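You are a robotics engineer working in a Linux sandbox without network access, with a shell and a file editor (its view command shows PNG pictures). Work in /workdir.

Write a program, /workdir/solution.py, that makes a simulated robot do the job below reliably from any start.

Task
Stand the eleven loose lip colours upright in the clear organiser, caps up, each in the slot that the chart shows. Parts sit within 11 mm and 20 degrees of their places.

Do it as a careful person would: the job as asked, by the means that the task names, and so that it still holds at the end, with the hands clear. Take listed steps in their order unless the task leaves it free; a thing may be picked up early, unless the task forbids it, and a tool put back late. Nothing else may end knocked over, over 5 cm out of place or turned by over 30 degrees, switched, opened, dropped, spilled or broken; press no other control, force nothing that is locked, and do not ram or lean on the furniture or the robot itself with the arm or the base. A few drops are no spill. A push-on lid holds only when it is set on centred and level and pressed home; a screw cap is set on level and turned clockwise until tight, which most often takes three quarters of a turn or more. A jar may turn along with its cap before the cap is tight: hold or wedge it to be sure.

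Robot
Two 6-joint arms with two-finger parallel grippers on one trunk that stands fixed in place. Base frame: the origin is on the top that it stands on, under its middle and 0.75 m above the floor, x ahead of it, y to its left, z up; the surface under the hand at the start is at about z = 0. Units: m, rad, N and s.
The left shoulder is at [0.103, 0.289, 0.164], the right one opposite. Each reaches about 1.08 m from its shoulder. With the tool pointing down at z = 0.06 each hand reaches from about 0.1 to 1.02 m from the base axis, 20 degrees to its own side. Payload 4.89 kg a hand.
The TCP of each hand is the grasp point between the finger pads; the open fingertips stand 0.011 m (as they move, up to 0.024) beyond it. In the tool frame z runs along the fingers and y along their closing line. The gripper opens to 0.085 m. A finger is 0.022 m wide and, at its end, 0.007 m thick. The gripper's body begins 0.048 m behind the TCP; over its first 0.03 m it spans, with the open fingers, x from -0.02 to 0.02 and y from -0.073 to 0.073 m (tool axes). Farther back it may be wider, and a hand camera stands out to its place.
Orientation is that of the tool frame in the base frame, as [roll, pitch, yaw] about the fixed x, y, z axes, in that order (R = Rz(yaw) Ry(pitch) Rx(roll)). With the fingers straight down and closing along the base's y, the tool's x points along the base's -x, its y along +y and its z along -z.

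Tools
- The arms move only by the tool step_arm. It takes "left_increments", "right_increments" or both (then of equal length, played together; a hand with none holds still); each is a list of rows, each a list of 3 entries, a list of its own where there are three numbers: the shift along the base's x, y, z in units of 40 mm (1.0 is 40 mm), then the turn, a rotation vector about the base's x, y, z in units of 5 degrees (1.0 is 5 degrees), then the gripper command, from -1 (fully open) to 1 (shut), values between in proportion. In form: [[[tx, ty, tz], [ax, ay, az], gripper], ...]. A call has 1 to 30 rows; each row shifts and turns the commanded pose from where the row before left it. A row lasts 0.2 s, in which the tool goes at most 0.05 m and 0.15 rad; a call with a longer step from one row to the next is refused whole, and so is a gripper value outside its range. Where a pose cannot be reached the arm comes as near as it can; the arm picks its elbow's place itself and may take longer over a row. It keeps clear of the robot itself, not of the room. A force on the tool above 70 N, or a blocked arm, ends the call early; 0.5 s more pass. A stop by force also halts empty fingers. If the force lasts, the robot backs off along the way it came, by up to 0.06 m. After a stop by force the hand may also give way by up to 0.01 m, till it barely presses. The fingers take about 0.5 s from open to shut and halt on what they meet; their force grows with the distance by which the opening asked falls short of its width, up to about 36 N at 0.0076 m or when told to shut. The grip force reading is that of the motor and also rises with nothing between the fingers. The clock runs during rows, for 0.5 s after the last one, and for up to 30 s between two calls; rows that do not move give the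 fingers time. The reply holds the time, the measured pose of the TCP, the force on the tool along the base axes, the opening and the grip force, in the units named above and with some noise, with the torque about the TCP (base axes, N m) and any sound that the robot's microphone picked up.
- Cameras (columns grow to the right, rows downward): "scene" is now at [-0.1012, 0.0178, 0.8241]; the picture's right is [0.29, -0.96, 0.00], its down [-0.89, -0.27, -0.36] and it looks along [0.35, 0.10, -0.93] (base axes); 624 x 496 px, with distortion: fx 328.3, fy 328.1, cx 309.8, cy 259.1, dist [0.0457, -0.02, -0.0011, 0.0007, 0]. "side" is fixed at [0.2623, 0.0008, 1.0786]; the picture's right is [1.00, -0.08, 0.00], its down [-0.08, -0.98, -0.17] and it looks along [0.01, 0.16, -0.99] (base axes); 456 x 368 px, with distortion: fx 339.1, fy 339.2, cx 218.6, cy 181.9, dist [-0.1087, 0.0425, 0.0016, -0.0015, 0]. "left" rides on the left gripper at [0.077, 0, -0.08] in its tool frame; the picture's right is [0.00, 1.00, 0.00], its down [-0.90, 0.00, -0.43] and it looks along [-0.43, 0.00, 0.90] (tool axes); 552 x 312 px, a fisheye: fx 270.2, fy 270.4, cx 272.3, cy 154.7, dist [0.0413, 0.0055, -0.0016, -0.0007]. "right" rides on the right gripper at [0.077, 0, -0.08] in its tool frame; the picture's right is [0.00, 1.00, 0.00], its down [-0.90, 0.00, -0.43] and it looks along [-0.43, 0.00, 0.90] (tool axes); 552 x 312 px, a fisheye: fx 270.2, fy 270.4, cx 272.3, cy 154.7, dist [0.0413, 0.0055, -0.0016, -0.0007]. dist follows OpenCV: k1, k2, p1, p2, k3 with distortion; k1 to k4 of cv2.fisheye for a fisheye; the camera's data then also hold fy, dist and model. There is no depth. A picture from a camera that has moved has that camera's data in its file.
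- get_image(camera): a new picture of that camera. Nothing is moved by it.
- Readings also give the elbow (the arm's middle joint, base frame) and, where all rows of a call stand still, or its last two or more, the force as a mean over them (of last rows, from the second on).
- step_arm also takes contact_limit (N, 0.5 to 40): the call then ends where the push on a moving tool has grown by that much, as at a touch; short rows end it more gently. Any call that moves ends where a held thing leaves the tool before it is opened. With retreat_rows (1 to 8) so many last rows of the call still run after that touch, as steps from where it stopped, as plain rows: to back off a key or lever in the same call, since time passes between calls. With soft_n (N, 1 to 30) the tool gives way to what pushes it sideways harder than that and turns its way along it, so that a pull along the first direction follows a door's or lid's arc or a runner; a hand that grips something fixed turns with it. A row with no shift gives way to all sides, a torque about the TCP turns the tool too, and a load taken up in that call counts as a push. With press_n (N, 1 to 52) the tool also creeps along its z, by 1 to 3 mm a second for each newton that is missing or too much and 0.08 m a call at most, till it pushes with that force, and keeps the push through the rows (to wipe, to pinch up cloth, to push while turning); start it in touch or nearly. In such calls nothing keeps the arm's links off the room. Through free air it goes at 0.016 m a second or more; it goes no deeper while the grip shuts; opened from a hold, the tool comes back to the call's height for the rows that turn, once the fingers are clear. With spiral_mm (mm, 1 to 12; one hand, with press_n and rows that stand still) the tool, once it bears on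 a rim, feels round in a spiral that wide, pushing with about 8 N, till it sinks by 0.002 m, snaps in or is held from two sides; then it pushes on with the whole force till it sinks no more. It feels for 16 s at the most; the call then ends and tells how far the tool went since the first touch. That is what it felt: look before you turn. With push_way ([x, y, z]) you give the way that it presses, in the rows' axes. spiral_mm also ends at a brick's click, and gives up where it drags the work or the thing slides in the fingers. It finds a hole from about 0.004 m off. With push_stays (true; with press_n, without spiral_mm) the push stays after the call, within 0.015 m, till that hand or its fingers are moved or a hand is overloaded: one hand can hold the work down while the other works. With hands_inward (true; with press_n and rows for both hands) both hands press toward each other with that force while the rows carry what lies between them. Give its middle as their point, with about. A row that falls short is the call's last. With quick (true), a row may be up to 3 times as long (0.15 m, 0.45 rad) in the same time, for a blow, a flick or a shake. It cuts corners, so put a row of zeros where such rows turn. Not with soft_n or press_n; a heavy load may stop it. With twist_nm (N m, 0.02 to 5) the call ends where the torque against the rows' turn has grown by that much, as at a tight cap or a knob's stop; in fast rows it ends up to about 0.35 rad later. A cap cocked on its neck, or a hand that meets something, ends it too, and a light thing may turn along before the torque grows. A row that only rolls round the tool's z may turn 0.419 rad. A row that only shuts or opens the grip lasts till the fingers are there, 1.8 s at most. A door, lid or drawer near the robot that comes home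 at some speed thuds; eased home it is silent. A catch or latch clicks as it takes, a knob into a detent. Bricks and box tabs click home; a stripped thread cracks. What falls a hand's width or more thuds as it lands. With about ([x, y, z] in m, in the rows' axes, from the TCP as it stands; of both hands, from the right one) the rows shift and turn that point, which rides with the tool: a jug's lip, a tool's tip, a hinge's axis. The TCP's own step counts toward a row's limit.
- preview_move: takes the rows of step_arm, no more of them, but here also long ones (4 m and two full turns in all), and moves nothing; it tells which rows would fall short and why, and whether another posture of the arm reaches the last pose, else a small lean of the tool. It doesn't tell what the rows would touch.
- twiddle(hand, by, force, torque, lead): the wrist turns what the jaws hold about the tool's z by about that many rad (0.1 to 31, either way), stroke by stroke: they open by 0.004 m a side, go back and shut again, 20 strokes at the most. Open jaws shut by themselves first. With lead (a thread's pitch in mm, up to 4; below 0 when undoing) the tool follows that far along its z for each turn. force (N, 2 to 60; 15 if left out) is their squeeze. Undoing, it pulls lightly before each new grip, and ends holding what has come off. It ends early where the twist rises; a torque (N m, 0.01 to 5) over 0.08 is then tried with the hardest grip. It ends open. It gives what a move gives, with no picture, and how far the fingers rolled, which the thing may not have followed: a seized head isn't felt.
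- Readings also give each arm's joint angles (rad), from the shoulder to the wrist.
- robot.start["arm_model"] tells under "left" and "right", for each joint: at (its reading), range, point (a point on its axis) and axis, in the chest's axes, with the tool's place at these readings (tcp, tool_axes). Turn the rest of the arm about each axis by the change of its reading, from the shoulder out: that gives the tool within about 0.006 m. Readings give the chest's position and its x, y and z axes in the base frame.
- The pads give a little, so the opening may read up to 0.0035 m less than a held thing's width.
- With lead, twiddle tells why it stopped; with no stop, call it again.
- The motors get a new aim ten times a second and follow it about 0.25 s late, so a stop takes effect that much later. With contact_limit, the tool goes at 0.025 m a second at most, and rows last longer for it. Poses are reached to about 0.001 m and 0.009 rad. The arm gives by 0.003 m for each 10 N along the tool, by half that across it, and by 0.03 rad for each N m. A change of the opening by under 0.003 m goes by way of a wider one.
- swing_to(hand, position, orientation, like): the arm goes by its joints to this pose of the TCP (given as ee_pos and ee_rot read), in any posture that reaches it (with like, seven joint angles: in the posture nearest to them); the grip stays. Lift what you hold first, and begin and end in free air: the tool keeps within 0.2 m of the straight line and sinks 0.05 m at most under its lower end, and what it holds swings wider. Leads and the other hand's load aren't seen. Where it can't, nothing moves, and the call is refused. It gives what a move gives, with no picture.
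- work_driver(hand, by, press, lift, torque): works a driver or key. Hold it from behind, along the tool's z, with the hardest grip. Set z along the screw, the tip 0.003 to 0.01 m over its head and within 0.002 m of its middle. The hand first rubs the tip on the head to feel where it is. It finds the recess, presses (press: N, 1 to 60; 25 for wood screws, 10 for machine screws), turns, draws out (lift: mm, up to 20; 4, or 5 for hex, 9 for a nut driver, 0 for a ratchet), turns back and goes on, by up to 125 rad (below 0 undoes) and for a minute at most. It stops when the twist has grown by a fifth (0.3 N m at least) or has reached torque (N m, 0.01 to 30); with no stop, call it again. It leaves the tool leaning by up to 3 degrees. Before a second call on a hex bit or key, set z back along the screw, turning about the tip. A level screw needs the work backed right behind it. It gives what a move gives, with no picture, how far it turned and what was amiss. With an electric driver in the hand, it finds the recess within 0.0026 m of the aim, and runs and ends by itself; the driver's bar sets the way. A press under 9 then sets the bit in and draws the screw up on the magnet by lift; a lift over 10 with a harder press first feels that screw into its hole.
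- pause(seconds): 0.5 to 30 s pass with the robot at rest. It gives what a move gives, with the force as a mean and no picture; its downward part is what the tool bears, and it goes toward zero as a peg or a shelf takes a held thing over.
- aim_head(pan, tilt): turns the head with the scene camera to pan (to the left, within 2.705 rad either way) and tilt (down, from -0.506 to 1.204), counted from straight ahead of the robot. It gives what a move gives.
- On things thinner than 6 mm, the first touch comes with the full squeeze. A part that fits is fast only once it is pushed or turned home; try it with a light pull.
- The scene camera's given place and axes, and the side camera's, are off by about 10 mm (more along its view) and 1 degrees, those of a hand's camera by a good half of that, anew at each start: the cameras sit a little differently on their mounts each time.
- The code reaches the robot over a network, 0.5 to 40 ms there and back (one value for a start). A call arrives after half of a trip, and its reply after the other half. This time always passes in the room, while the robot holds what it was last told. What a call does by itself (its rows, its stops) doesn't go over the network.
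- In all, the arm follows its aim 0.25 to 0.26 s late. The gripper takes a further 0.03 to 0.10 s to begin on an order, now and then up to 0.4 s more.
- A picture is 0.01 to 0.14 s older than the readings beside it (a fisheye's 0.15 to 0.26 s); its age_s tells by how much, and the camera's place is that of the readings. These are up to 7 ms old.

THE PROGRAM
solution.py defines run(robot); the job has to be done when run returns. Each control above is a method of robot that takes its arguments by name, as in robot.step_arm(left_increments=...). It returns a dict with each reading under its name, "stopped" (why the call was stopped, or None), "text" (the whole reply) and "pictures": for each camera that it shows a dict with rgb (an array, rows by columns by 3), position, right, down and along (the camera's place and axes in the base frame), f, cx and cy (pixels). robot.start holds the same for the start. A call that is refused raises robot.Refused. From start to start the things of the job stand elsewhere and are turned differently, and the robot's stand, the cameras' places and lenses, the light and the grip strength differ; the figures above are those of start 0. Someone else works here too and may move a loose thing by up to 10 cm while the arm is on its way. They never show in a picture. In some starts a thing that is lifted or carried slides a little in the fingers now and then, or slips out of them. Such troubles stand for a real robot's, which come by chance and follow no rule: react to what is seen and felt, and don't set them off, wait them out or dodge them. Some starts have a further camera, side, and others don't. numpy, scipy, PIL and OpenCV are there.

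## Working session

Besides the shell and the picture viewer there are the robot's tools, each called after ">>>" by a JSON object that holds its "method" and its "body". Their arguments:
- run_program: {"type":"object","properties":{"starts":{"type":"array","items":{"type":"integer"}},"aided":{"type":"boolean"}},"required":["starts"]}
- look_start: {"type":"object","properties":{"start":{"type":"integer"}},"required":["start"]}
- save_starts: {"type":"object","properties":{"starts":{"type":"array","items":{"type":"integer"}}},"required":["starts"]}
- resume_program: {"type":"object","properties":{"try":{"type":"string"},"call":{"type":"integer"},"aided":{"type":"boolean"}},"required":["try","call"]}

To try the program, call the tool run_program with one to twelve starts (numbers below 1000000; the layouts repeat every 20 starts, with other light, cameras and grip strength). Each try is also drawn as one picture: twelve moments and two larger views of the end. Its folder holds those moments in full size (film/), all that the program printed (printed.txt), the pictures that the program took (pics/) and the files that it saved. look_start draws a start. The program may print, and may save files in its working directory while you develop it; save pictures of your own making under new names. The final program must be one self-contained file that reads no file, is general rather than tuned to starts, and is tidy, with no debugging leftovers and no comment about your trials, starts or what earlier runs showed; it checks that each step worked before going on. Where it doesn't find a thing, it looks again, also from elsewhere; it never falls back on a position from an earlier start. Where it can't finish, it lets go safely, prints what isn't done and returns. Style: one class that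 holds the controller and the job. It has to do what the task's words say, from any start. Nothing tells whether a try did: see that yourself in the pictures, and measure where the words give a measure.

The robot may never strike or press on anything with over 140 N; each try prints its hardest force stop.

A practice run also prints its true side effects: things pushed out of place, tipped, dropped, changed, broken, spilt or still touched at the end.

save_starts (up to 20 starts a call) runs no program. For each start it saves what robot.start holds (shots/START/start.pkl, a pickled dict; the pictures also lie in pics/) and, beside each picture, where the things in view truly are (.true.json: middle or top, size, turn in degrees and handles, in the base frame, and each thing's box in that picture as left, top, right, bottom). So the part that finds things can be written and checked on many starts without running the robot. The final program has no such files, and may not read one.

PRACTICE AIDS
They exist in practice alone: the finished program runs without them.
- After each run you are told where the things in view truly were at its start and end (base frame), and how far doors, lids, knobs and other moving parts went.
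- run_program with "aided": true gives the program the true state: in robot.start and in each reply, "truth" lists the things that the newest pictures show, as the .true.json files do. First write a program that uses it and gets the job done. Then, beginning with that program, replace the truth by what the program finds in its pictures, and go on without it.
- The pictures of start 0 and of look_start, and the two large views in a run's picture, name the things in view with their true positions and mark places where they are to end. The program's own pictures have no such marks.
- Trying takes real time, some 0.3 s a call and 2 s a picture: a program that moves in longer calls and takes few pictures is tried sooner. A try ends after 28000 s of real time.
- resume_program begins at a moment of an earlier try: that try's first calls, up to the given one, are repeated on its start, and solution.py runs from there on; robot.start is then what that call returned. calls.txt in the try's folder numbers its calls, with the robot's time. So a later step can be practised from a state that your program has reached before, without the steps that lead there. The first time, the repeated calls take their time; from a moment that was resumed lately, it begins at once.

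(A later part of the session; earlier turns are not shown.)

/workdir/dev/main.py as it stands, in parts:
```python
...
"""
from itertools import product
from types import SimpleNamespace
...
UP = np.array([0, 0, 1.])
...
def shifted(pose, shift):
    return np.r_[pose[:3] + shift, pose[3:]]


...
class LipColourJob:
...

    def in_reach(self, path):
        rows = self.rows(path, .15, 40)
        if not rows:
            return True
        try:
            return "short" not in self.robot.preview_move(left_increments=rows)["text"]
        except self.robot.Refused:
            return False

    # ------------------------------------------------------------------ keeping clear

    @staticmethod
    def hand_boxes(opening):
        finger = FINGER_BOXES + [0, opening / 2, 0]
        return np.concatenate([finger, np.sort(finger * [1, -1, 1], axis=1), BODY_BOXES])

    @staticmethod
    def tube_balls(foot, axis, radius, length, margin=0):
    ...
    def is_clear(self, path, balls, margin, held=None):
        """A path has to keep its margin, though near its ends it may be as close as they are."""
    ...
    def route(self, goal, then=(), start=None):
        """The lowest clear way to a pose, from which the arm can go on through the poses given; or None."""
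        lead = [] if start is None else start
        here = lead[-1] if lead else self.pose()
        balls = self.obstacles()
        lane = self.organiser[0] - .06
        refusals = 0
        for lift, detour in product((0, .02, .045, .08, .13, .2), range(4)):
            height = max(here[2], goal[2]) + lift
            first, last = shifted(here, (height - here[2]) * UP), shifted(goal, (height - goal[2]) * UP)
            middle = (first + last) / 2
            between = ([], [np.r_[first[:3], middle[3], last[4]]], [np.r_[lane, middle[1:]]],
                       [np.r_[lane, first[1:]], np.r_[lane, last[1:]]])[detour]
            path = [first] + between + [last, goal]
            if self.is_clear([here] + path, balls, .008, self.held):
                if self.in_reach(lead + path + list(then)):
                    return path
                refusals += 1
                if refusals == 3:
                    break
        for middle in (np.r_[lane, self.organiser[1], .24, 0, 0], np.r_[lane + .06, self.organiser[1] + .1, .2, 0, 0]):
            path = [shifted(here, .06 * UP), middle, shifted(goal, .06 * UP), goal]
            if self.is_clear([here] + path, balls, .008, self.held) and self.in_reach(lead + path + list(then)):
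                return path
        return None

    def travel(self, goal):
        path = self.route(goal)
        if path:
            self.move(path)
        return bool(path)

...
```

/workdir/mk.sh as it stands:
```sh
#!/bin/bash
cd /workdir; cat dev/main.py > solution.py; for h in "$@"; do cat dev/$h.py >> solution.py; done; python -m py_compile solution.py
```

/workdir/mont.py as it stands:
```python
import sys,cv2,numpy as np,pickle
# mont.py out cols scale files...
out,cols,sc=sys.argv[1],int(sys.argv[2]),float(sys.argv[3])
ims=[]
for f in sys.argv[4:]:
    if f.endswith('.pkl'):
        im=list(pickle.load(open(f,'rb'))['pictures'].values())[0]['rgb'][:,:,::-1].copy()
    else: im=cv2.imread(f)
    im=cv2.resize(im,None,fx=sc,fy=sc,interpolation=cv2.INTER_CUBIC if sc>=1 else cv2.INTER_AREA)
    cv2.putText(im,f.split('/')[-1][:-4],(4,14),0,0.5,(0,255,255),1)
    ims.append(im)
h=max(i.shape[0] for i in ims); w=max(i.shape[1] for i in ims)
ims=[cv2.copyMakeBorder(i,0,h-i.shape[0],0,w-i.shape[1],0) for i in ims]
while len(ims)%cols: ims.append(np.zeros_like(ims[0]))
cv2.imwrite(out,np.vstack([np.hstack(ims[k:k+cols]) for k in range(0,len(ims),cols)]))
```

View /workdir/tmp/a.png

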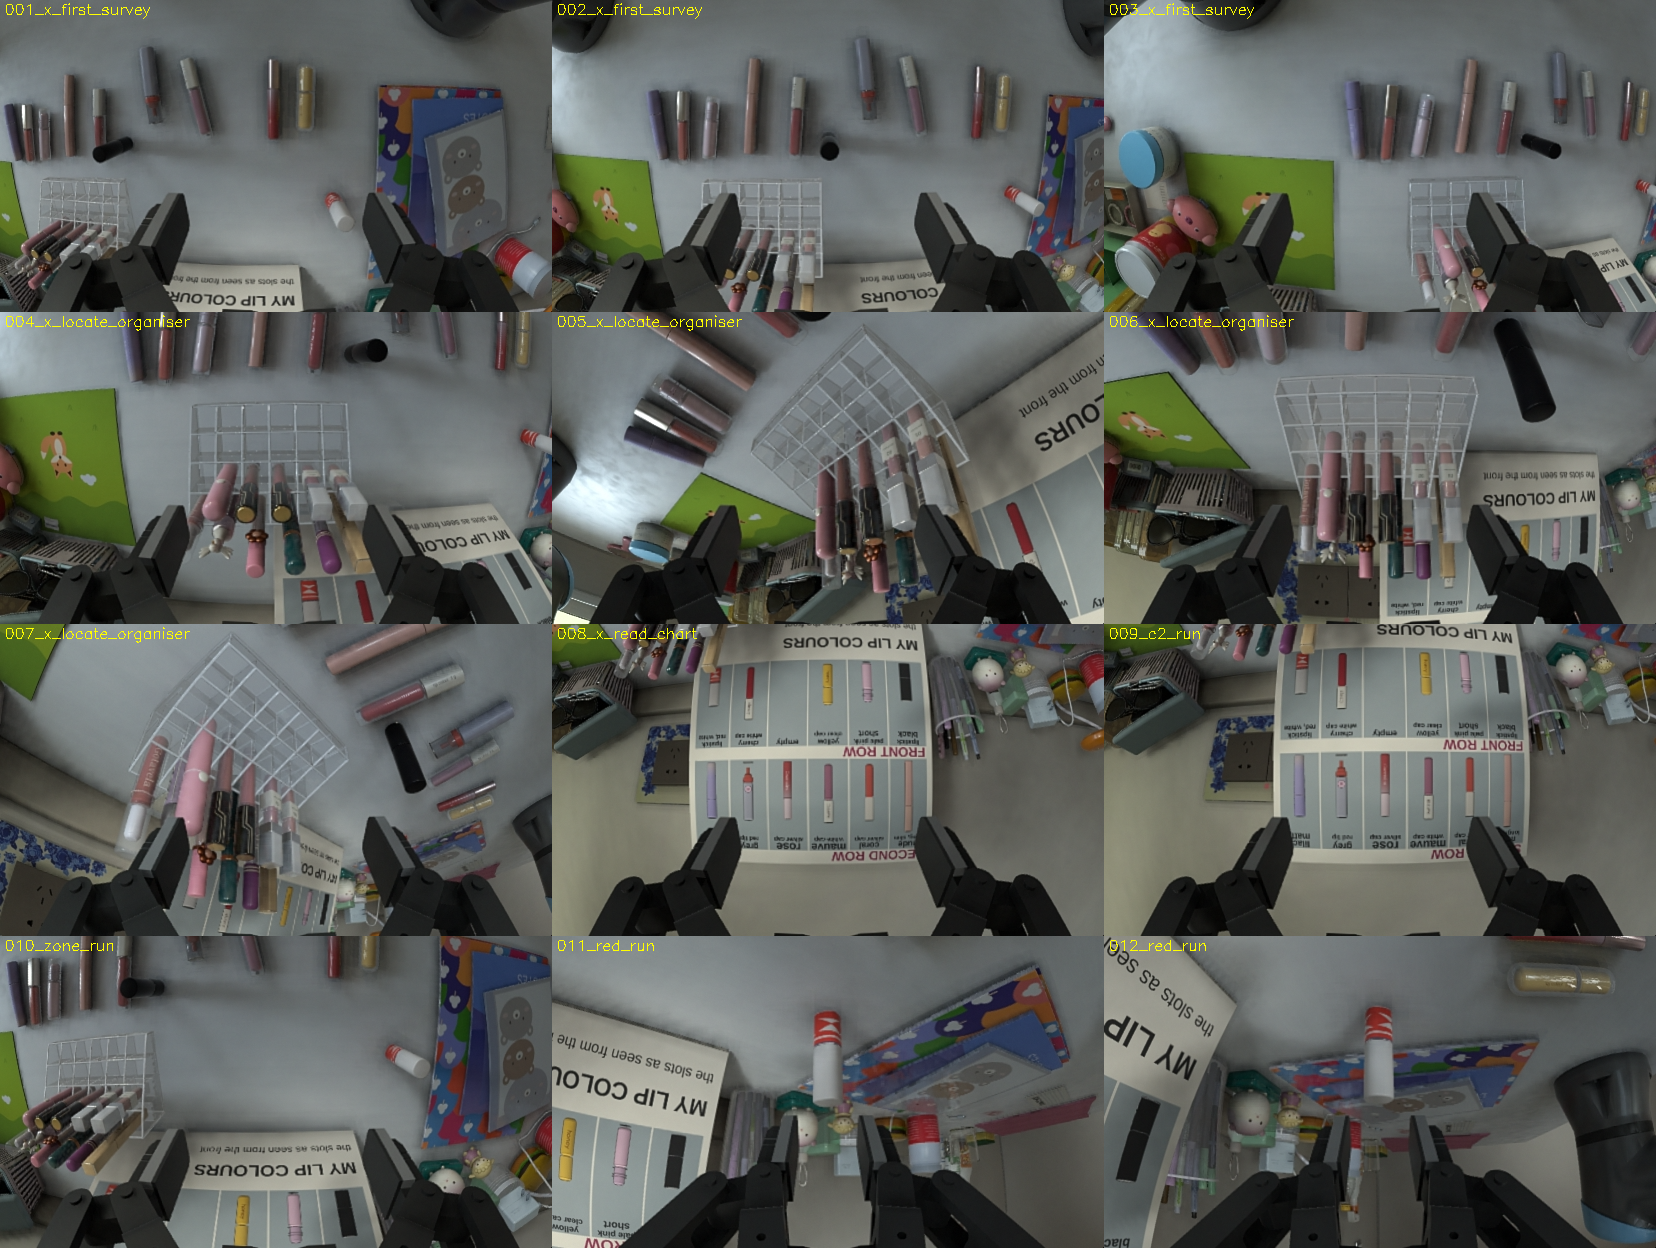

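```bash
cd /workdir && python - <<'E'
s=open('dev/main.py').read()
old=s[s.index("    def in_reach(self, path):"):s.index("    # ------------------------------------------------------------------ keeping clear")]
new='''    def objection(self, path):
        """Why the arm could not follow a path; empty where it can."""
        rows = self.rows(path, .15, 40)
        try:
            text = self.robot.preview_move(left_increments=rows)["text"] if rows else ""
        except self.robot.Refused:
            return "refused"
        return text if "short" in text else ""

'''
s=s.replace(old,new)
old=s[s.index("        refusals = 0\n"):s.index("    def travel(self, goal):")]
new='''        paths = []
        for lift, detour in product((0, .02, .045, .08, .13, .2), range(4)):
            height = max(here[2], goal[2]) + lift
            first, last = shifted(here, (height - here[2]) * UP), shifted(goal, (height - goal[2]) * UP)
            middle = (first + last) / 2
            between = ([], [np.r_[first[:3], middle[3], last[4]]], [np.r_[lane, middle[1:]]],
                       [np.r_[lane, first[1:]], np.r_[lane, last[1:]]])[detour]
            paths.append([first] + between + [last, goal])
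        by_open_air = [[shifted(here, .06 * UP), np.r_[lane + ahead, self.organiser[1] + left, height, yaw, 0],
                        shifted(goal, .06 * UP), goal]
                       for ahead, left, height, yaw in ((0, 0, .24, goal[3] / 2), (.06, .1, .22, goal[3]))]
        for choices in (paths, by_open_air):
            clear = (path for path in choices if self.is_clear([here] + path, balls, .008, self.held))
            for path in islice(clear, 2):
                objection = self.objection(lead + path + list(then))
                if not objection:
                    return path
                if "no clear posture" in objection:
                    return None
        return None

'''
s=s.replace(old,new).replace("from itertools import product","from itertools import islice, product")
open('dev/main.py','w').write(s)
E
./mk.sh hbase hdata
```

```text
(no output)
```

>>> {"method": "run_program", "body": {"starts": [22,23,24,26,27,28,29,30], "aided": true}}

```text
start 22: the program ran to its end; ended at 108 s after 104 calls; force stops 0; side effects: none; picture: runs/015_start22/film.png
truly, at the start (base frame, m): slim nude lip gloss middle [0.262, -0.115, 0.007], turned -87.0 degrees; coral lip gloss middle [0.255, -0.215, 0.007], turned -90.0 degrees; spare mauve lip gloss middle [0.24, 0.082, 0.008], turned -96.0 degrees; rose lip gloss middle [0.228, 0.172, 0.007], turned -92.0 degrees; grey lip gloss middle [0.284, 0.026, 0.008], turned -102.0 degrees; lilac lip gloss middle [0.251, -0.26, 0.008], turned -97.0 degrees; black lipstick middle [0.241, -0.024, 0.014], turned 109.0 degrees; blush pink lip gloss middle [0.272, -0.157, 0.009], turned -97.0 degrees; yellow lip gloss middle [0.222, 0.224, 0.011], turned -92.0 degrees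; spare cherry lip gloss middle [0.261, -0.079, 0.008], turned -96.0 degrees; red and white lipstick middle [0.318, 0.208, 0.015], turned 109.0 degrees; white and lime pen button middle [0.614, 0.313, 0.166], slid to -0.0 (shut 0.0, open 0.005); gold pen cap middle [0.618, 0.296, 0.148], turned -59.0 degrees; mint pen cap middle [0.566, 0.321, 0.13], turned -59.0 degrees; green-capped pen cap middle [0.552, 0.292, 0.123], turned -59.0 degrees; black gel pen cap middle [0.615, 0.28, 0.138], turned -59.0 degrees
truly, at the end (base frame, m): slim nude lip gloss middle [0.262, -0.115, 0.007], turned -87.0 degrees; coral lip gloss middle [0.255, -0.215, 0.007], turned -90.0 degrees; spare mauve lip gloss middle [0.24, 0.082, 0.008], turned -96.0 degrees; rose lip gloss middle [0.228, 0.172, 0.007], turned -92.0 degrees; grey lip gloss middle [0.284, 0.026, 0.008], turned -102.0 degrees; lilac lip gloss middle [0.251, -0.26, 0.008], turned -97.0 degrees; black lipstick middle [0.241, -0.024, 0.014], turned 109.0 degrees; blush pink lip gloss middle [0.272, -0.157, 0.009], turned -97.0 degrees; yellow lip gloss middle [0.222, 0.224, 0.011], turned -92.0 degrees; spare cherry lip gloss middle [0.261, -0.079, 0.008], turned -96.0 degrees; lilac lip gloss wand middle [0.228, -0.257, 0.009], turned -97.0 degrees; coral lip gloss wand middle [0.23, -0.215, 0.007], turned -90.0 degrees; blush pink lip gloss wand middle [0.253, -0.154, 0.009], turned -97.0 degrees; slim nude lip gloss wand middle [0.232, -0.116, 0.007], turned -87.0 degrees; pink pearl lip gloss wand middle [0.402, -0.155, 0.077], turned -90.0 degrees; pink pearl lip gloss middle [0.402, -0.155, 0.05], turned -90.0 degrees
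truly, parts that move: white and lime pen button slides from 0 (shut) to 5 (open) mm: -0 at the start, -0 to -0 on the way, -0 at the end

start 23: the program crashed; ended at 101 s after 151 calls; force stops 0; side effects: none; picture: runs/015_start23/film.png
truly, at the start (base frame, m): slim nude lip gloss middle [0.195, -0.116, 0.007], turned -90.0 degrees; coral lip gloss middle [0.214, -0.21, 0.007], turned -92.0 degrees; spare mauve lip gloss middle [0.195, 0.076, 0.008], turned -90.0 degrees; rose lip gloss middle [0.185, 0.172, 0.007], turned -91.0 degrees; grey lip gloss middle [0.228, 0.038, 0.008], turned -93.0 degrees; lilac lip gloss middle [0.186, -0.245, 0.008], turned -88.0 degrees; black lipstick middle [0.127, -0.024, 0.014], turned -34.0 degrees; blush pink lip gloss middle [0.173, -0.162, 0.009], turned -94.0 degrees; yellow lip gloss middle [0.188, 0.238, 0.011], turned -94.0 degrees; spare cherry lip gloss middle [0.228, -0.076, 0.008], turned -108.0 degrees; red and white lipstick middle [0.27, 0.16, 0.015], turned 95.0 degrees; grey-blue click pen button middle [0.548, 0.327, 0.168], slid to -0.0 (shut 0.0, open 0.005); white and lime pen button middle [0.564, 0.313, 0.166], slid to -0.0 (shut 0.0, open 0.005); gold pen cap middle [0.568, 0.296, 0.148], turned -59.0 degrees; lilac highlighter pen cap middle [0.52, 0.265, 0.123], turned -58.0 degrees; black gel pen cap middle [0.565, 0.28, 0.138], turned -59.0 degrees
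truly, at the end (base frame, m): slim nude lip gloss middle [0.195, -0.116, 0.007], turned -90.0 degrees; coral lip gloss middle [0.214, -0.21, 0.007], turned -92.0 degrees; spare mauve lip gloss middle [0.195, 0.076, 0.008], turned -90.0 degrees; rose lip gloss middle [0.185, 0.172, 0.007], turned -91.0 degrees; grey lip gloss middle [0.228, 0.038, 0.008], turned -93.0 degrees; lilac lip gloss middle [0.186, -0.245, 0.008], turned -88.0 degrees; black lipstick middle [0.127, -0.024, 0.014], turned -34.0 degrees; blush pink lip gloss middle [0.173, -0.162, 0.009], turned -94.0 degrees; yellow lip gloss middle [0.188, 0.238, 0.011], turned -94.0 degrees; spare cherry lip gloss middle [0.228, -0.076, 0.008], turned -108.0 degrees; red and white lipstick middle [0.27, 0.16, 0.015], turned 95.0 degrees; black lipstick cap middle [0.127, -0.024, 0.049], turned -34.0 degrees; slim nude lip gloss wand middle [0.166, -0.116, 0.007], turned -90.0 degrees; spare cherry lip gloss wand middle [0.204, -0.068, 0.008], turned -108.0 degrees; blush pink lip gloss wand middle [0.154, -0.161, 0.009], turned -94.0 degrees; grey lip gloss wand middle [0.194, 0.04, 0.008], turned -93.0 degrees
truly, parts that move: grey-blue click pen button slides from 0 (shut) to 5 (open) mm: -0 at the start, -0 to -0 on the way, -0 at the end; white and lime pen button slides from 0 (shut) to 5 (open) mm: -0 at the start, -0 to -0 on the way, -0 at the end
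Traceback (most recent call last):
  File "solution.py", line 611, in run
    if j.look_at(c,bearing(-t.axis),tilt,.19): break
       ~~~~~~~~~^^^^^^^^^^^^^^^^^^^^^^^^^^^^^
  File "solution.py", line 401, in look_at
    if self.travel(pose):
       ~~~~~~~~~~~^^^^^^
  File "solution.py", line 334, in travel
    self.move(path)
    ~~~~~~~~~^^^^^^
  File "solution.py", line 180, in move
    raise RuntimeError(f"the {hand} arm did not get where it was sent")
RuntimeError: the left arm did not get where it was sent

start 24: the program ran to its end; ended at 107 s after 102 calls; force stops 0; side effects: none; picture: runs/015_start24/film.png
truly, at the start (base frame, m): slim nude lip gloss middle [0.266, -0.113, 0.007], turned -88.0 degrees; coral lip gloss middle [0.228, -0.204, 0.007], turned -85.0 degrees; spare mauve lip gloss middle [0.234, 0.082, 0.008], turned -108.0 degrees; rose lip gloss middle [0.232, 0.151, 0.007], turned -121.0 degrees; grey lip gloss middle [0.277, 0.031, 0.008], turned -95.0 degrees; lilac lip gloss middle [0.269, -0.256, 0.008], turned -100.0 degrees; black lipstick middle [0.266, -0.014, 0.014], turned -157.0 degrees; blush pink lip gloss middle [0.251, -0.16, 0.009], turned -86.0 degrees; yellow lip gloss middle [0.24, 0.239, 0.011], turned -87.0 degrees; spare cherry lip gloss middle [0.248, -0.064, 0.008], turned -90.0 degrees; red and white lipstick middle [0.35, 0.132, 0.015], turned 19.0 degrees; brick-red lip gloss wand middle [0.428, -0.18, 0.095], turned -90.0 degrees; pink rosette lip gloss wand middle [0.427, -0.124, 0.102], turned -90.0 degrees; dark teal lip gloss wand middle [0.427, -0.097, 0.103], turned -90.0 degrees; dove-topped lip gloss wand middle [0.428, -0.154, 0.093], turned -90.0 degrees; plum lip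 gloss wand middle [0.427, -0.072, 0.103], turned -90.0 degrees
truly, at the end (base frame, m): slim nude lip gloss middle [0.266, -0.113, 0.007], turned -88.0 degrees; coral lip gloss middle [0.228, -0.204, 0.007], turned -85.0 degrees; spare mauve lip gloss middle [0.234, 0.082, 0.008], turned -108.0 degrees; rose lip gloss middle [0.232, 0.151, 0.007], turned -121.0 degrees; grey lip gloss middle [0.277, 0.031, 0.008], turned -95.0 degrees; lilac lip gloss middle [0.269, -0.256, 0.008], turned -100.0 degrees; black lipstick middle [0.266, -0.014, 0.014], turned -157.0 degrees; blush pink lip gloss middle [0.251, -0.16, 0.009], turned -86.0 degrees; yellow lip gloss middle [0.24, 0.239, 0.011], turned -87.0 degrees; spare cherry lip gloss middle [0.248, -0.064, 0.008], turned -90.0 degrees; red and white lipstick middle [0.35, 0.132, 0.015], turned 19.0 degrees; lilac lip gloss wand middle [0.247, -0.253, 0.009], turned -100.0 degrees; coral lip gloss wand middle [0.203, -0.207, 0.007], turned -85.0 degrees; blush pink lip gloss wand middle [0.231, -0.161, 0.009], turned -86.0 degrees; pink pearl lip gloss wand middle [0.402, -0.155, 0.077], turned -90.0 degrees; brick-red lip gloss wand middle [0.428, -0.18, 0.095], turned -90.0 degrees
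truly, parts that move: grey-blue click pen button slides from 0 (shut) to 5 (open) mm: -0 at the start, -0 to -0 on the way, -0 at the end; white and lime pen button slides from 0 (shut) to 5 (open) mm: -0 at the start, -0 to -0 on the way, -0 at the end

start 26: the program ran to its end; ended at 111 s after 113 calls; force stops 0; side effects: none; picture: runs/015_start26/film.png
truly, at the start (base frame, m): slim nude lip gloss middle [0.256, -0.11, 0.007], turned -91.0 degrees; coral lip gloss middle [0.227, -0.2, 0.007], turned -88.0 degrees; spare mauve lip gloss middle [0.255, 0.089, 0.008], turned -94.0 degrees; rose lip gloss middle [0.245, 0.158, 0.007], turned -93.0 degrees; grey lip gloss middle [0.29, 0.026, 0.008], turned -89.0 degrees; lilac lip gloss middle [0.267, -0.248, 0.008], turned -91.0 degrees; black lipstick middle [0.232, -0.021, 0.014], turned -176.0 degrees; blush pink lip gloss middle [0.283, -0.153, 0.009], turned -86.0 degrees; yellow lip gloss middle [0.236, 0.221, 0.011], turned -83.0 degrees; spare cherry lip gloss middle [0.225, -0.071, 0.008], turned -83.0 degrees; red and white lipstick middle [0.418, 0.249, 0.015], turned -104.0 degrees; grey-blue click pen button middle [0.598, 0.327, 0.168], slid to -0.0 (shut 0.0, open 0.005); mint pen cap middle [0.566, 0.321, 0.13], turned -59.0 degrees; short black pen cap middle [0.581, 0.325, 0.123], turned -58.0 degrees; gold pen cap middle [0.618, 0.296, 0.148], turned -59.0 degrees; green-capped pen cap middle [0.552, 0.292, 0.123], turned -59.0 degrees
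truly, at the end (base frame, m): slim nude lip gloss middle [0.256, -0.11, 0.007], turned -91.0 degrees; coral lip gloss middle [0.227, -0.2, 0.007], turned -88.0 degrees; spare mauve lip gloss middle [0.255, 0.089, 0.008], turned -94.0 degrees; rose lip gloss middle [0.245, 0.158, 0.007], turned -93.0 degrees; grey lip gloss middle [0.29, 0.026, 0.008], turned -89.0 degrees; lilac lip gloss middle [0.267, -0.248, 0.008], turned -91.0 degrees; black lipstick middle [0.232, -0.021, 0.014], turned -176.0 degrees; blush pink lip gloss middle [0.283, -0.153, 0.009], turned -86.0 degrees; yellow lip gloss middle [0.236, 0.221, 0.011], turned -83.0 degrees; spare cherry lip gloss middle [0.225, -0.071, 0.008], turned -83.0 degrees; red and white lipstick middle [0.418, 0.249, 0.015], turned -104.0 degrees; lilac lip gloss wand middle [0.244, -0.248, 0.009], turned -91.0 degrees; blush pink lip gloss wand middle [0.264, -0.154, 0.009], turned -86.0 degrees; coral lip gloss wand middle [0.202, -0.201, 0.007], turned -88.0 degrees; pink pearl lip gloss wand middle [0.402, -0.155, 0.077], turned -90.0 degrees; brick-red lip gloss wand middle [0.428, -0.18, 0.095], turned -90.0 degrees
truly, parts that move: grey-blue click pen button slides from 0 (shut) to 5 (open) mm: -0 at the start, -0 to -0 on the way, -0 at the end

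start 27: the program ran to its end; ended at 106 s after 102 calls; force stops 0; side effects: none; picture: runs/015_start27/film.png
truly, at the start (base frame, m): slim nude lip gloss middle [0.251, -0.102, 0.007], turned -94.0 degrees; coral lip gloss middle [0.237, -0.206, 0.007], turned -94.0 degrees; spare mauve lip gloss middle [0.238, 0.093, 0.008], turned -97.0 degrees; rose lip gloss middle [0.239, 0.167, 0.007], turned -117.0 degrees; grey lip gloss middle [0.233, 0.026, 0.008], turned -80.0 degrees; lilac lip gloss middle [0.27, -0.248, 0.008], turned -89.0 degrees; black lipstick middle [0.288, -0.008, 0.014], turned 6.0 degrees; blush pink lip gloss middle [0.284, -0.162, 0.009], turned -98.0 degrees; yellow lip gloss middle [0.234, 0.233, 0.011], turned -88.0 degrees; spare cherry lip gloss middle [0.258, -0.064, 0.008], turned -87.0 degrees; red and white lipstick middle [0.414, 0.187, 0.015], turned -95.0 degrees; grey-blue click pen button middle [0.598, 0.327, 0.168], slid to -0.0 (shut 0.0, open 0.005); white and lime pen button middle [0.614, 0.313, 0.166], slid to -0.0 (shut 0.0, open 0.005); mint pen cap middle [0.566, 0.321, 0.13], turned -59.0 degrees; brick-red lip gloss wand middle [0.428, -0.18, 0.095], turned -90.0 degrees; pink rosette lip gloss wand middle [0.427, -0.124, 0.102], turned -90.0 degrees
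truly, at the end (base frame, m): slim nude lip gloss middle [0.251, -0.102, 0.007], turned -94.0 degrees; coral lip gloss middle [0.237, -0.206, 0.007], turned -94.0 degrees; spare mauve lip gloss middle [0.238, 0.093, 0.008], turned -97.0 degrees; rose lip gloss middle [0.239, 0.167, 0.007], turned -117.0 degrees; grey lip gloss middle [0.233, 0.026, 0.008], turned -80.0 degrees; lilac lip gloss middle [0.27, -0.248, 0.008], turned -89.0 degrees; black lipstick middle [0.288, -0.008, 0.014], turned 6.0 degrees; blush pink lip gloss middle [0.284, -0.162, 0.009], turned -98.0 degrees; yellow lip gloss middle [0.234, 0.233, 0.011], turned -88.0 degrees; spare cherry lip gloss middle [0.258, -0.064, 0.008], turned -87.0 degrees; red and white lipstick middle [0.414, 0.187, 0.015], turned -95.0 degrees; lilac lip gloss wand middle [0.247, -0.248, 0.009], turned -89.0 degrees; coral lip gloss wand middle [0.213, -0.205, 0.007], turned -94.0 degrees; blush pink lip gloss wand middle [0.265, -0.159, 0.009], turned -98.0 degrees; pink pearl lip gloss wand middle [0.402, -0.155, 0.077], turned -90.0 degrees; brick-red lip gloss wand middle [0.428, -0.18, 0.095], turned -90.0 degrees
truly, parts that move: grey-blue click pen button slides from 0 (shut) to 5 (open) mm: -0 at the start, -0 to -0 on the way, -0 at the end; white and lime pen button slides from 0 (shut) to 5 (open) mm: -0 at the start, -0 to -0 on the way, -0 at the end

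start 28: the program ran to its end; ended at 106 s after 104 calls; force stops 0; side effects: none; picture: runs/015_start28/film.png
truly, at the start (base frame, m): slim nude lip gloss middle [0.272, -0.161, 0.007], turned -91.0 degrees; coral lip gloss middle [0.241, -0.263, 0.007], turned -92.0 degrees; spare mauve lip gloss middle [0.233, 0.036, 0.008], turned -94.0 degrees; rose lip gloss middle [0.243, 0.123, 0.007], turned -97.0 degrees; grey lip gloss middle [0.286, -0.01, 0.008], turned -84.0 degrees; lilac lip gloss middle [0.234, -0.325, 0.008], turned -117.0 degrees; black lipstick middle [0.239, -0.058, 0.014], turned 164.0 degrees; blush pink lip gloss middle [0.261, -0.215, 0.009], turned -102.0 degrees; yellow lip gloss middle [0.22, 0.166, 0.011], turned -92.0 degrees; spare cherry lip gloss middle [0.263, -0.119, 0.008], turned -102.0 degrees; red and white lipstick middle [0.343, 0.064, 0.015], turned 40.0 degrees; grey-blue click pen button middle [0.598, 0.277, 0.168], slid to -0.0 (shut 0.0, open 0.005); green-capped pen cap middle [0.552, 0.242, 0.123], turned -59.0 degrees; lilac highlighter pen cap middle [0.57, 0.215, 0.123], turned -58.0 degrees; grey-capped pen cap middle [0.556, 0.226, 0.119], turned -59.0 degrees; white and lime pen button middle [0.614, 0.263, 0.166], slid to -0.0 (shut 0.0, open 0.005)
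truly, at the end (base frame, m): slim nude lip gloss middle [0.272, -0.161, 0.007], turned -91.0 degrees; coral lip gloss middle [0.241, -0.263, 0.007], turned -92.0 degrees; spare mauve lip gloss middle [0.233, 0.036, 0.008], turned -94.0 degrees; rose lip gloss middle [0.243, 0.123, 0.007], turned -97.0 degrees; grey lip gloss middle [0.286, -0.01, 0.008], turned -84.0 degrees; lilac lip gloss middle [0.234, -0.325, 0.008], turned -117.0 degrees; black lipstick middle [0.239, -0.058, 0.014], turned 164.0 degrees; blush pink lip gloss middle [0.261, -0.215, 0.009], turned -102.0 degrees; yellow lip gloss middle [0.22, 0.166, 0.011], turned -92.0 degrees; spare cherry lip gloss middle [0.263, -0.119, 0.008], turned -102.0 degrees; red and white lipstick middle [0.343, 0.064, 0.015], turned 40.0 degrees; lilac lip gloss wand middle [0.214, -0.315, 0.009], turned -117.0 degrees; coral lip gloss wand middle [0.216, -0.262, 0.007], turned -92.0 degrees; blush pink lip gloss wand middle [0.242, -0.211, 0.009], turned -102.0 degrees; slim nude lip gloss wand middle [0.242, -0.161, 0.007], turned -91.0 degrees; pink pearl lip gloss wand middle [0.402, -0.205, 0.077], turned -90.0 degrees
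truly, parts that move: grey-blue click pen button slides from 0 (shut) to 5 (open) mm: -0 at the start, -0 to -0 on the way, -0 at the end; white and lime pen button slides from 0 (shut) to 5 (open) mm: -0 at the start, -0 to -0 on the way, -0 at the end

start 29: the program ran to its end; ended at 107 s after 99 calls; force stops 0; side effects: none; picture: runs/015_start29/film.png
truly, at the start (base frame, m): slim nude lip gloss middle [0.237, -0.17, 0.007], turned -92.0 degrees; coral lip gloss middle [0.228, -0.266, 0.007], turned -79.0 degrees; spare mauve lip gloss middle [0.226, 0.036, 0.008], turned -93.0 degrees; rose lip gloss middle [0.232, 0.111, 0.007], turned -90.0 degrees; grey lip gloss middle [0.249, -0.024, 0.008], turned -98.0 degrees; lilac lip gloss middle [0.248, -0.326, 0.008], turned -88.0 degrees; black lipstick middle [0.27, -0.068, 0.014], turned 134.0 degrees; blush pink lip gloss middle [0.287, -0.217, 0.009], turned -79.0 degrees; yellow lip gloss middle [0.22, 0.164, 0.011], turned -91.0 degrees; spare cherry lip gloss middle [0.259, -0.13, 0.008], turned -101.0 degrees; red and white lipstick middle [0.326, 0.151, 0.015], turned 48.0 degrees; white and lime pen button middle [0.614, 0.263, 0.166], slid to -0.0 (shut 0.0, open 0.005); gold pen cap middle [0.618, 0.246, 0.148], turned -59.0 degrees; grey-blue click pen button middle [0.598, 0.276, 0.168], slid to -0.0 (shut 0.0, open 0.005); black gel pen cap middle [0.615, 0.23, 0.138], turned -59.0 degrees; lilac highlighter pen cap middle [0.57, 0.215, 0.123], turned -58.0 degrees
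truly, at the end (base frame, m): slim nude lip gloss middle [0.237, -0.17, 0.007], turned -92.0 degrees; coral lip gloss middle [0.228, -0.266, 0.007], turned -79.0 degrees; spare mauve lip gloss middle [0.226, 0.036, 0.008], turned -93.0 degrees; rose lip gloss middle [0.232, 0.111, 0.007], turned -90.0 degrees; grey lip gloss middle [0.249, -0.024, 0.008], turned -98.0 degrees; lilac lip gloss middle [0.248, -0.326, 0.008], turned -88.0 degrees; black lipstick middle [0.27, -0.068, 0.014], turned 134.0 degrees; blush pink lip gloss middle [0.287, -0.217, 0.009], turned -79.0 degrees; yellow lip gloss middle [0.22, 0.164, 0.011], turned -91.0 degrees; spare cherry lip gloss middle [0.259, -0.13, 0.008], turned -101.0 degrees; red and white lipstick middle [0.326, 0.151, 0.015], turned 48.0 degrees; lilac lip gloss wand middle [0.225, -0.327, 0.009], turned -88.0 degrees; coral lip gloss wand middle [0.204, -0.27, 0.007], turned -79.0 degrees; blush pink lip gloss wand middle [0.268, -0.22, 0.009], turned -79.0 degrees; pink pearl lip gloss wand middle [0.402, -0.205, 0.077], turned -90.0 degrees; slim nude lip gloss wand middle [0.208, -0.169, 0.007], turned -92.0 degrees
truly, parts that move: white and lime pen button slides from 0 (shut) to 5 (open) mm: -0 at the start, -0 to -0 on the way, -0 at the end; grey-blue click pen button slides from 0 (shut) to 5 (open) mm: -0 at the start, -0 to -0 on the way, -0 at the end

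start 30: the program ran to its end; ended at 112 s after 108 calls; force stops 0; side effects: none; picture: runs/015_start30/film.png
truly, at the start (base frame, m): slim nude lip gloss middle [0.252, -0.116, 0.007], turned -93.0 degrees; coral lip gloss middle [0.241, -0.199, 0.007], turned -92.0 degrees; spare mauve lip gloss middle [0.23, 0.071, 0.008], turned -98.0 degrees; rose lip gloss middle [0.229, 0.171, 0.007], turned -96.0 degrees; grey lip gloss middle [0.23, 0.014, 0.008], turned -97.0 degrees; lilac lip gloss middle [0.253, -0.26, 0.008], turned -88.0 degrees; black lipstick middle [0.296, 0.004, 0.014], turned -28.0 degrees; blush pink lip gloss middle [0.239, -0.154, 0.009], turned -84.0 degrees; yellow lip gloss middle [0.224, 0.228, 0.011], turned -74.0 degrees; spare cherry lip gloss middle [0.283, -0.072, 0.008], turned -91.0 degrees; red and white lipstick middle [0.408, 0.26, 0.015], turned -170.0 degrees; grey-blue click pen button middle [0.598, 0.327, 0.168], slid to -0.0 (shut 0.0, open 0.005); white and lime pen button middle [0.614, 0.313, 0.166], slid to -0.0 (shut 0.0, open 0.005); green-capped pen cap middle [0.552, 0.292, 0.123], turned -59.0 degrees; lilac highlighter pen cap middle [0.57, 0.265, 0.123], turned -58.0 degrees; grey-capped pen cap middle [0.556, 0.276, 0.119], turned -59.0 degrees
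truly, at the end (base frame, m): slim nude lip gloss middle [0.252, -0.116, 0.007], turned -93.0 degrees; coral lip gloss middle [0.241, -0.199, 0.007], turned -92.0 degrees; spare mauve lip gloss middle [0.23, 0.071, 0.008], turned -98.0 degrees; rose lip gloss middle [0.229, 0.171, 0.007], turned -96.0 degrees; grey lip gloss middle [0.23, 0.014, 0.008], turned -97.0 degrees; lilac lip gloss middle [0.253, -0.26, 0.008], turned -88.0 degrees; black lipstick middle [0.296, 0.004, 0.014], turned -28.0 degrees; blush pink lip gloss middle [0.239, -0.154, 0.009], turned -84.0 degrees; yellow lip gloss middle [0.224, 0.228, 0.011], turned -74.0 degrees; spare cherry lip gloss middle [0.283, -0.072, 0.008], turned -91.0 degrees; red and white lipstick middle [0.408, 0.26, 0.015], turned -170.0 degrees; lilac lip gloss wand middle [0.23, -0.261, 0.009], turned -88.0 degrees; coral lip gloss wand middle [0.216, -0.198, 0.007], turned -92.0 degrees; blush pink lip gloss wand middle [0.22, -0.156, 0.009], turned -84.0 degrees; pink pearl lip gloss wand middle [0.402, -0.155, 0.077], turned -90.0 degrees; slim nude lip gloss wand middle [0.223, -0.114, 0.007], turned -93.0 degrees
truly, parts that move: grey-blue click pen button slides from 0 (shut) to 5 (open) mm: -0 at the start, -0 to -0 on the way, -0 at the end; white and lime pen button slides from 0 (shut) to 5 (open) mm: -0 at the start, -0 to -0 on the way, -0 at the end
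```

```bash
cd /workdir && for d in runs/015_*; do echo $d $(grep -E "organiser 0|organiser 1|chart 0|previews" $d/log.txt | cut -c13- | tr '\n' ' '); done; tail -22 runs/015_start23/log.txt | cut -c1-200; tail -3 runs/015_start23/calls.txt | cut -c1-700
```

```text
runs/015_start22 organiser 0.99 [ 0.3362 -0.1157 0.8172 0. ] [-3.6 -8.6 0.8] [ 0.14 0.12 -0.02] chart 0.56 [0.4806 0.0704 2. 0.0113] None chart 0.55 [0.4806 0.0704 2. 0.0113] None previews 31
runs/015_start23 organiser 0.98 [ 0.2866 -0.1155 0.783 0. ] [ 2.4 5.6 -4.6] [-0.59 -0.11 -0.07] chart 0.52 [0.4255 0.0405 0. 0.0113] None chart 0.53 [0.4248 0.0405 0. 0.0095] None
runs/015_start24 organiser 0.81 [ 0.336 -0.1156 0.4181 0. ] [2.3 8.2 2.5] [-0.54 0.61 0.27] chart 0.53 [ 0.4735 0.0423 -2. 0.0113] None chart 0.52 [ 0.4728 0.0423 -2. 0.0095] None previews 29
runs/015_start26 organiser 0.94 [ 0.3364 -0.1156 0.4586 0. ] [-3.8 -4.1 -2.8] [-0.28 -0.14 -0.07] chart 0.51 [ 0.4793 0.0743 -2. 0.0095] None chart 0.50 [0.4833 0.0744 0. 0.0057] None previews 40
runs/015_start27 organiser 1.00 [ 0.3361 -0.1154 0.9277 0. ] [ 1.5 -2. 13.5] [-0.15 0.41 0.02] chart 0.53 [ 0.4689 0.0525 -2. 0.0113] None chart 0.54 [ 0.4689 0.0525 -2. 0.0113] None previews 29
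runs/015_start28 organiser 0.94 [ 0.3363 -0.1657 0.2104 0. ] [ 0.5 2. -3.6] [-0.04 -0.37 0.76] chart 0.50 [ 0.4718 -0.0495 2. 0.0076] None chart 0.49 [ 0.4735 -0.0995 2. 0.0076] None previews 31
runs/015_start29 organiser 0.71 [ 0.3359 -0.1401 0.4327 0. ] [ 3.2 0.3 -6.3] [-0.66 0.7 0.19] chart 0.46 [ 0.4872 -0.0261 0. 0.0038] None chart 0.50 [ 4.723e-01 -2.940e-02 6.000e+00 5.700e-03] None previews 26
runs/015_start30 organiser 0.92 [ 0.3364 -0.1159 1.0318 0. ] [-0.1 -8.3 -5.6] [-0.06 0.48 -0.13] chart 0.54 [0.4862 0.0403 2. 0.0095] None chart 0.53 [0.4862 0.0403 2. 0.0095] None previews 35
   preview left hand would fall short: row 2, 3 (row 2: the arm would meet the robot's body; short by 0.071 m and 0.436 rad; another posture of the arm reaches t
   preview left hand would fall short: row 2, 3, 4, 5 (row 2: the arm would meet the robot's body; short by 0.101 m and 0.471 rad; another posture of the arm rea
   preview left hand would fall short: row 1, 2, 3 (row 1: the arm would meet the robot's body; short by 0.063 m and 0.489 rad; another posture of the arm reache
   preview left hand would fall short: row 1, 2, 3, 4 (row 1: the arm would meet the robot's body; short by 0.001 m and 0.419 rad; another posture of the arm rea
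   preview left hand would fall short: row 2, 3 (row 2: the arm would meet the robot's body; short by 0.072 m and 0.454 rad; another posture of the arm reaches t
   preview left hand would fall short: row 2, 3, 4, 5, 6 (row 2: the arm would meet the robot's body; short by 0.101 m and 0.506 rad; another posture of the arm 
   preview left hand would fall short: row 2, 3 (row 2: the arm would meet the robot's body; short by 0.059 m and 0.489 rad; another posture of the arm reaches t
   preview left hand would fall short: row 2, 3, 4 (row 2: the arm would meet the robot's body; short by 0.0 m and 0.419 rad; another posture of the arm reaches 
   preview left hand would fall short: row 2, 3 (row 2: the arm would meet the robot's body; short by 0.072 m and 0.454 rad; another posture of the arm reaches t
   preview left hand would fall short: row 2, 3, 4, 5, 6 (row 2: the arm would meet the robot's body; short by 0.101 m and 0.506 rad; another posture of the arm 
   preview left hand would fall short: row 2, 3 (row 2: the arm would meet the robot's body; short by 0.051 m and 0.436 rad; another posture of the arm reaches t
   preview left hand would fall short: row 2, 3, 4 (row 2: the arm would meet the robot's body; short by 0.001 m and 0.401 rad; another posture of the arm reache
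   preview left hand would fall short: row 2, 3 (row 2: the arm would meet the robot's body; short by 0.072 m and 0.454 rad; another posture of the arm reaches t
   preview left hand would fall short: row 2, 3, 4, 5, 6 (row 2: the arm would meet the robot's body; short by 0.101 m and 0.506 rad; another posture of the arm 
   preview left hand would fall short: row 1, 2, 3 (row 1: the arm would meet the robot's body; short by 0.076 m and 0.628 rad; another posture of the arm reache
   preview left hand would fall short: row 1, 2, 3, 4, 5 (row 1: the arm would meet the robot's body; short by 0.001 m and 0.576 rad; another posture of the arm 
   preview left hand would fall short: row 2, 3 (row 2: the arm would meet the robot's body; short by 0.072 m and 0.454 rad; another posture of the arm reaches t
   preview left hand would fall short: row 2, 3, 4, 5, 6 (row 2: the arm would meet the robot's body; short by 0.101 m and 0.506 rad; another posture of the arm 
   preview left hand would fall short: row 2, 3 (row 2: the arm would meet the robot's body; short by 0.078 m and 0.628 rad; another posture of the arm reaches t
   preview left hand would fall short: row 2, 3, 4, 5 (row 2: the arm would meet the robot's body; short by 0.0 m and 0.576 rad; another posture of the arm reach
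   preview left hand would fall short: row 2, 3 (row 2: the arm would meet the robot's body; short by 0.072 m and 0.454 rad; another posture of the arm reaches t
   preview left hand would fall short: row 2, 3, 4, 5 (row 2: the arm would meet the robot's body; short by 0.101 m and 0.506 rad; another posture of the arm rea
149 100.0 s preview_move
150 100.1 s preview_move
151 101.2 s step_arm
```

```bash
cd /workdir && grep -v preview runs/015_start23/log.txt | tail -12 | cut -c1-200; grep -n "look" runs/015_start23/log.txt | tail -10 | cut -c1-30;  python mont.py tmp/a.png 4 0.8 runs/015_start29/00[4-7]*.pkl runs/015_start24/00[4-7]*.pkl runs/015_start30/00[4-7]*.pkl runs/015_start28/00[4-7]*.pkl
```

```text
  46.7  117 chart 0.52 [0.4255 0.0405 0.     0.0113] None
  55.9  128 look 9 run [0.308, 0.013, 0.331, 0.091, 48.128]
  55.9  136 chart 0.53 [0.4248 0.0405 0.     0.0095] None
  66.8  151 look 10 run [0.313, 0.108, 0.204, -0.206, -5.214]
  71.1  159 look 11 run [0.191, 0.238, 0.11, -3.701, -0.115]
  73.4  166 look 12 run [0.19, 0.171, 0.108, -1.409, -0.172]
  77.3  174 look 13 run [0.226, 0.12, 0.12, 40.599, 45.206]
  80.3  182 look 14 run [0.211, 0.162, 0.117, 0.206, 44.977]
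  83.6  188 look 15 run [0.197, 0.075, 0.109, -0.206, 0.286]
  85.9  194 look 16 run [0.218, 0.041, 0.105, -3.071, -0.229]
  89.9  200 look 17 run [0.034, 0.054, 0.149, -39.74, 44.92]
  96.6  211 look 18 run [0.081, -0.064, 0.116, 39.625, 44.977]
11:  55.9  128 look 9 run [0.3
13:  66.8  151 look 10 run [0.
14:  71.1  159 look 11 run [0.
15:  73.4  166 look 12 run [0.
19:  77.3  174 look 13 run [0.
20:  80.3  182 look 14 run [0.
21:  83.6  188 look 15 run [0.
22:  85.9  194 look 16 run [0.
25:  89.9  200 look 17 run [0.
29:  96.6  211 look 18 run [0.
```

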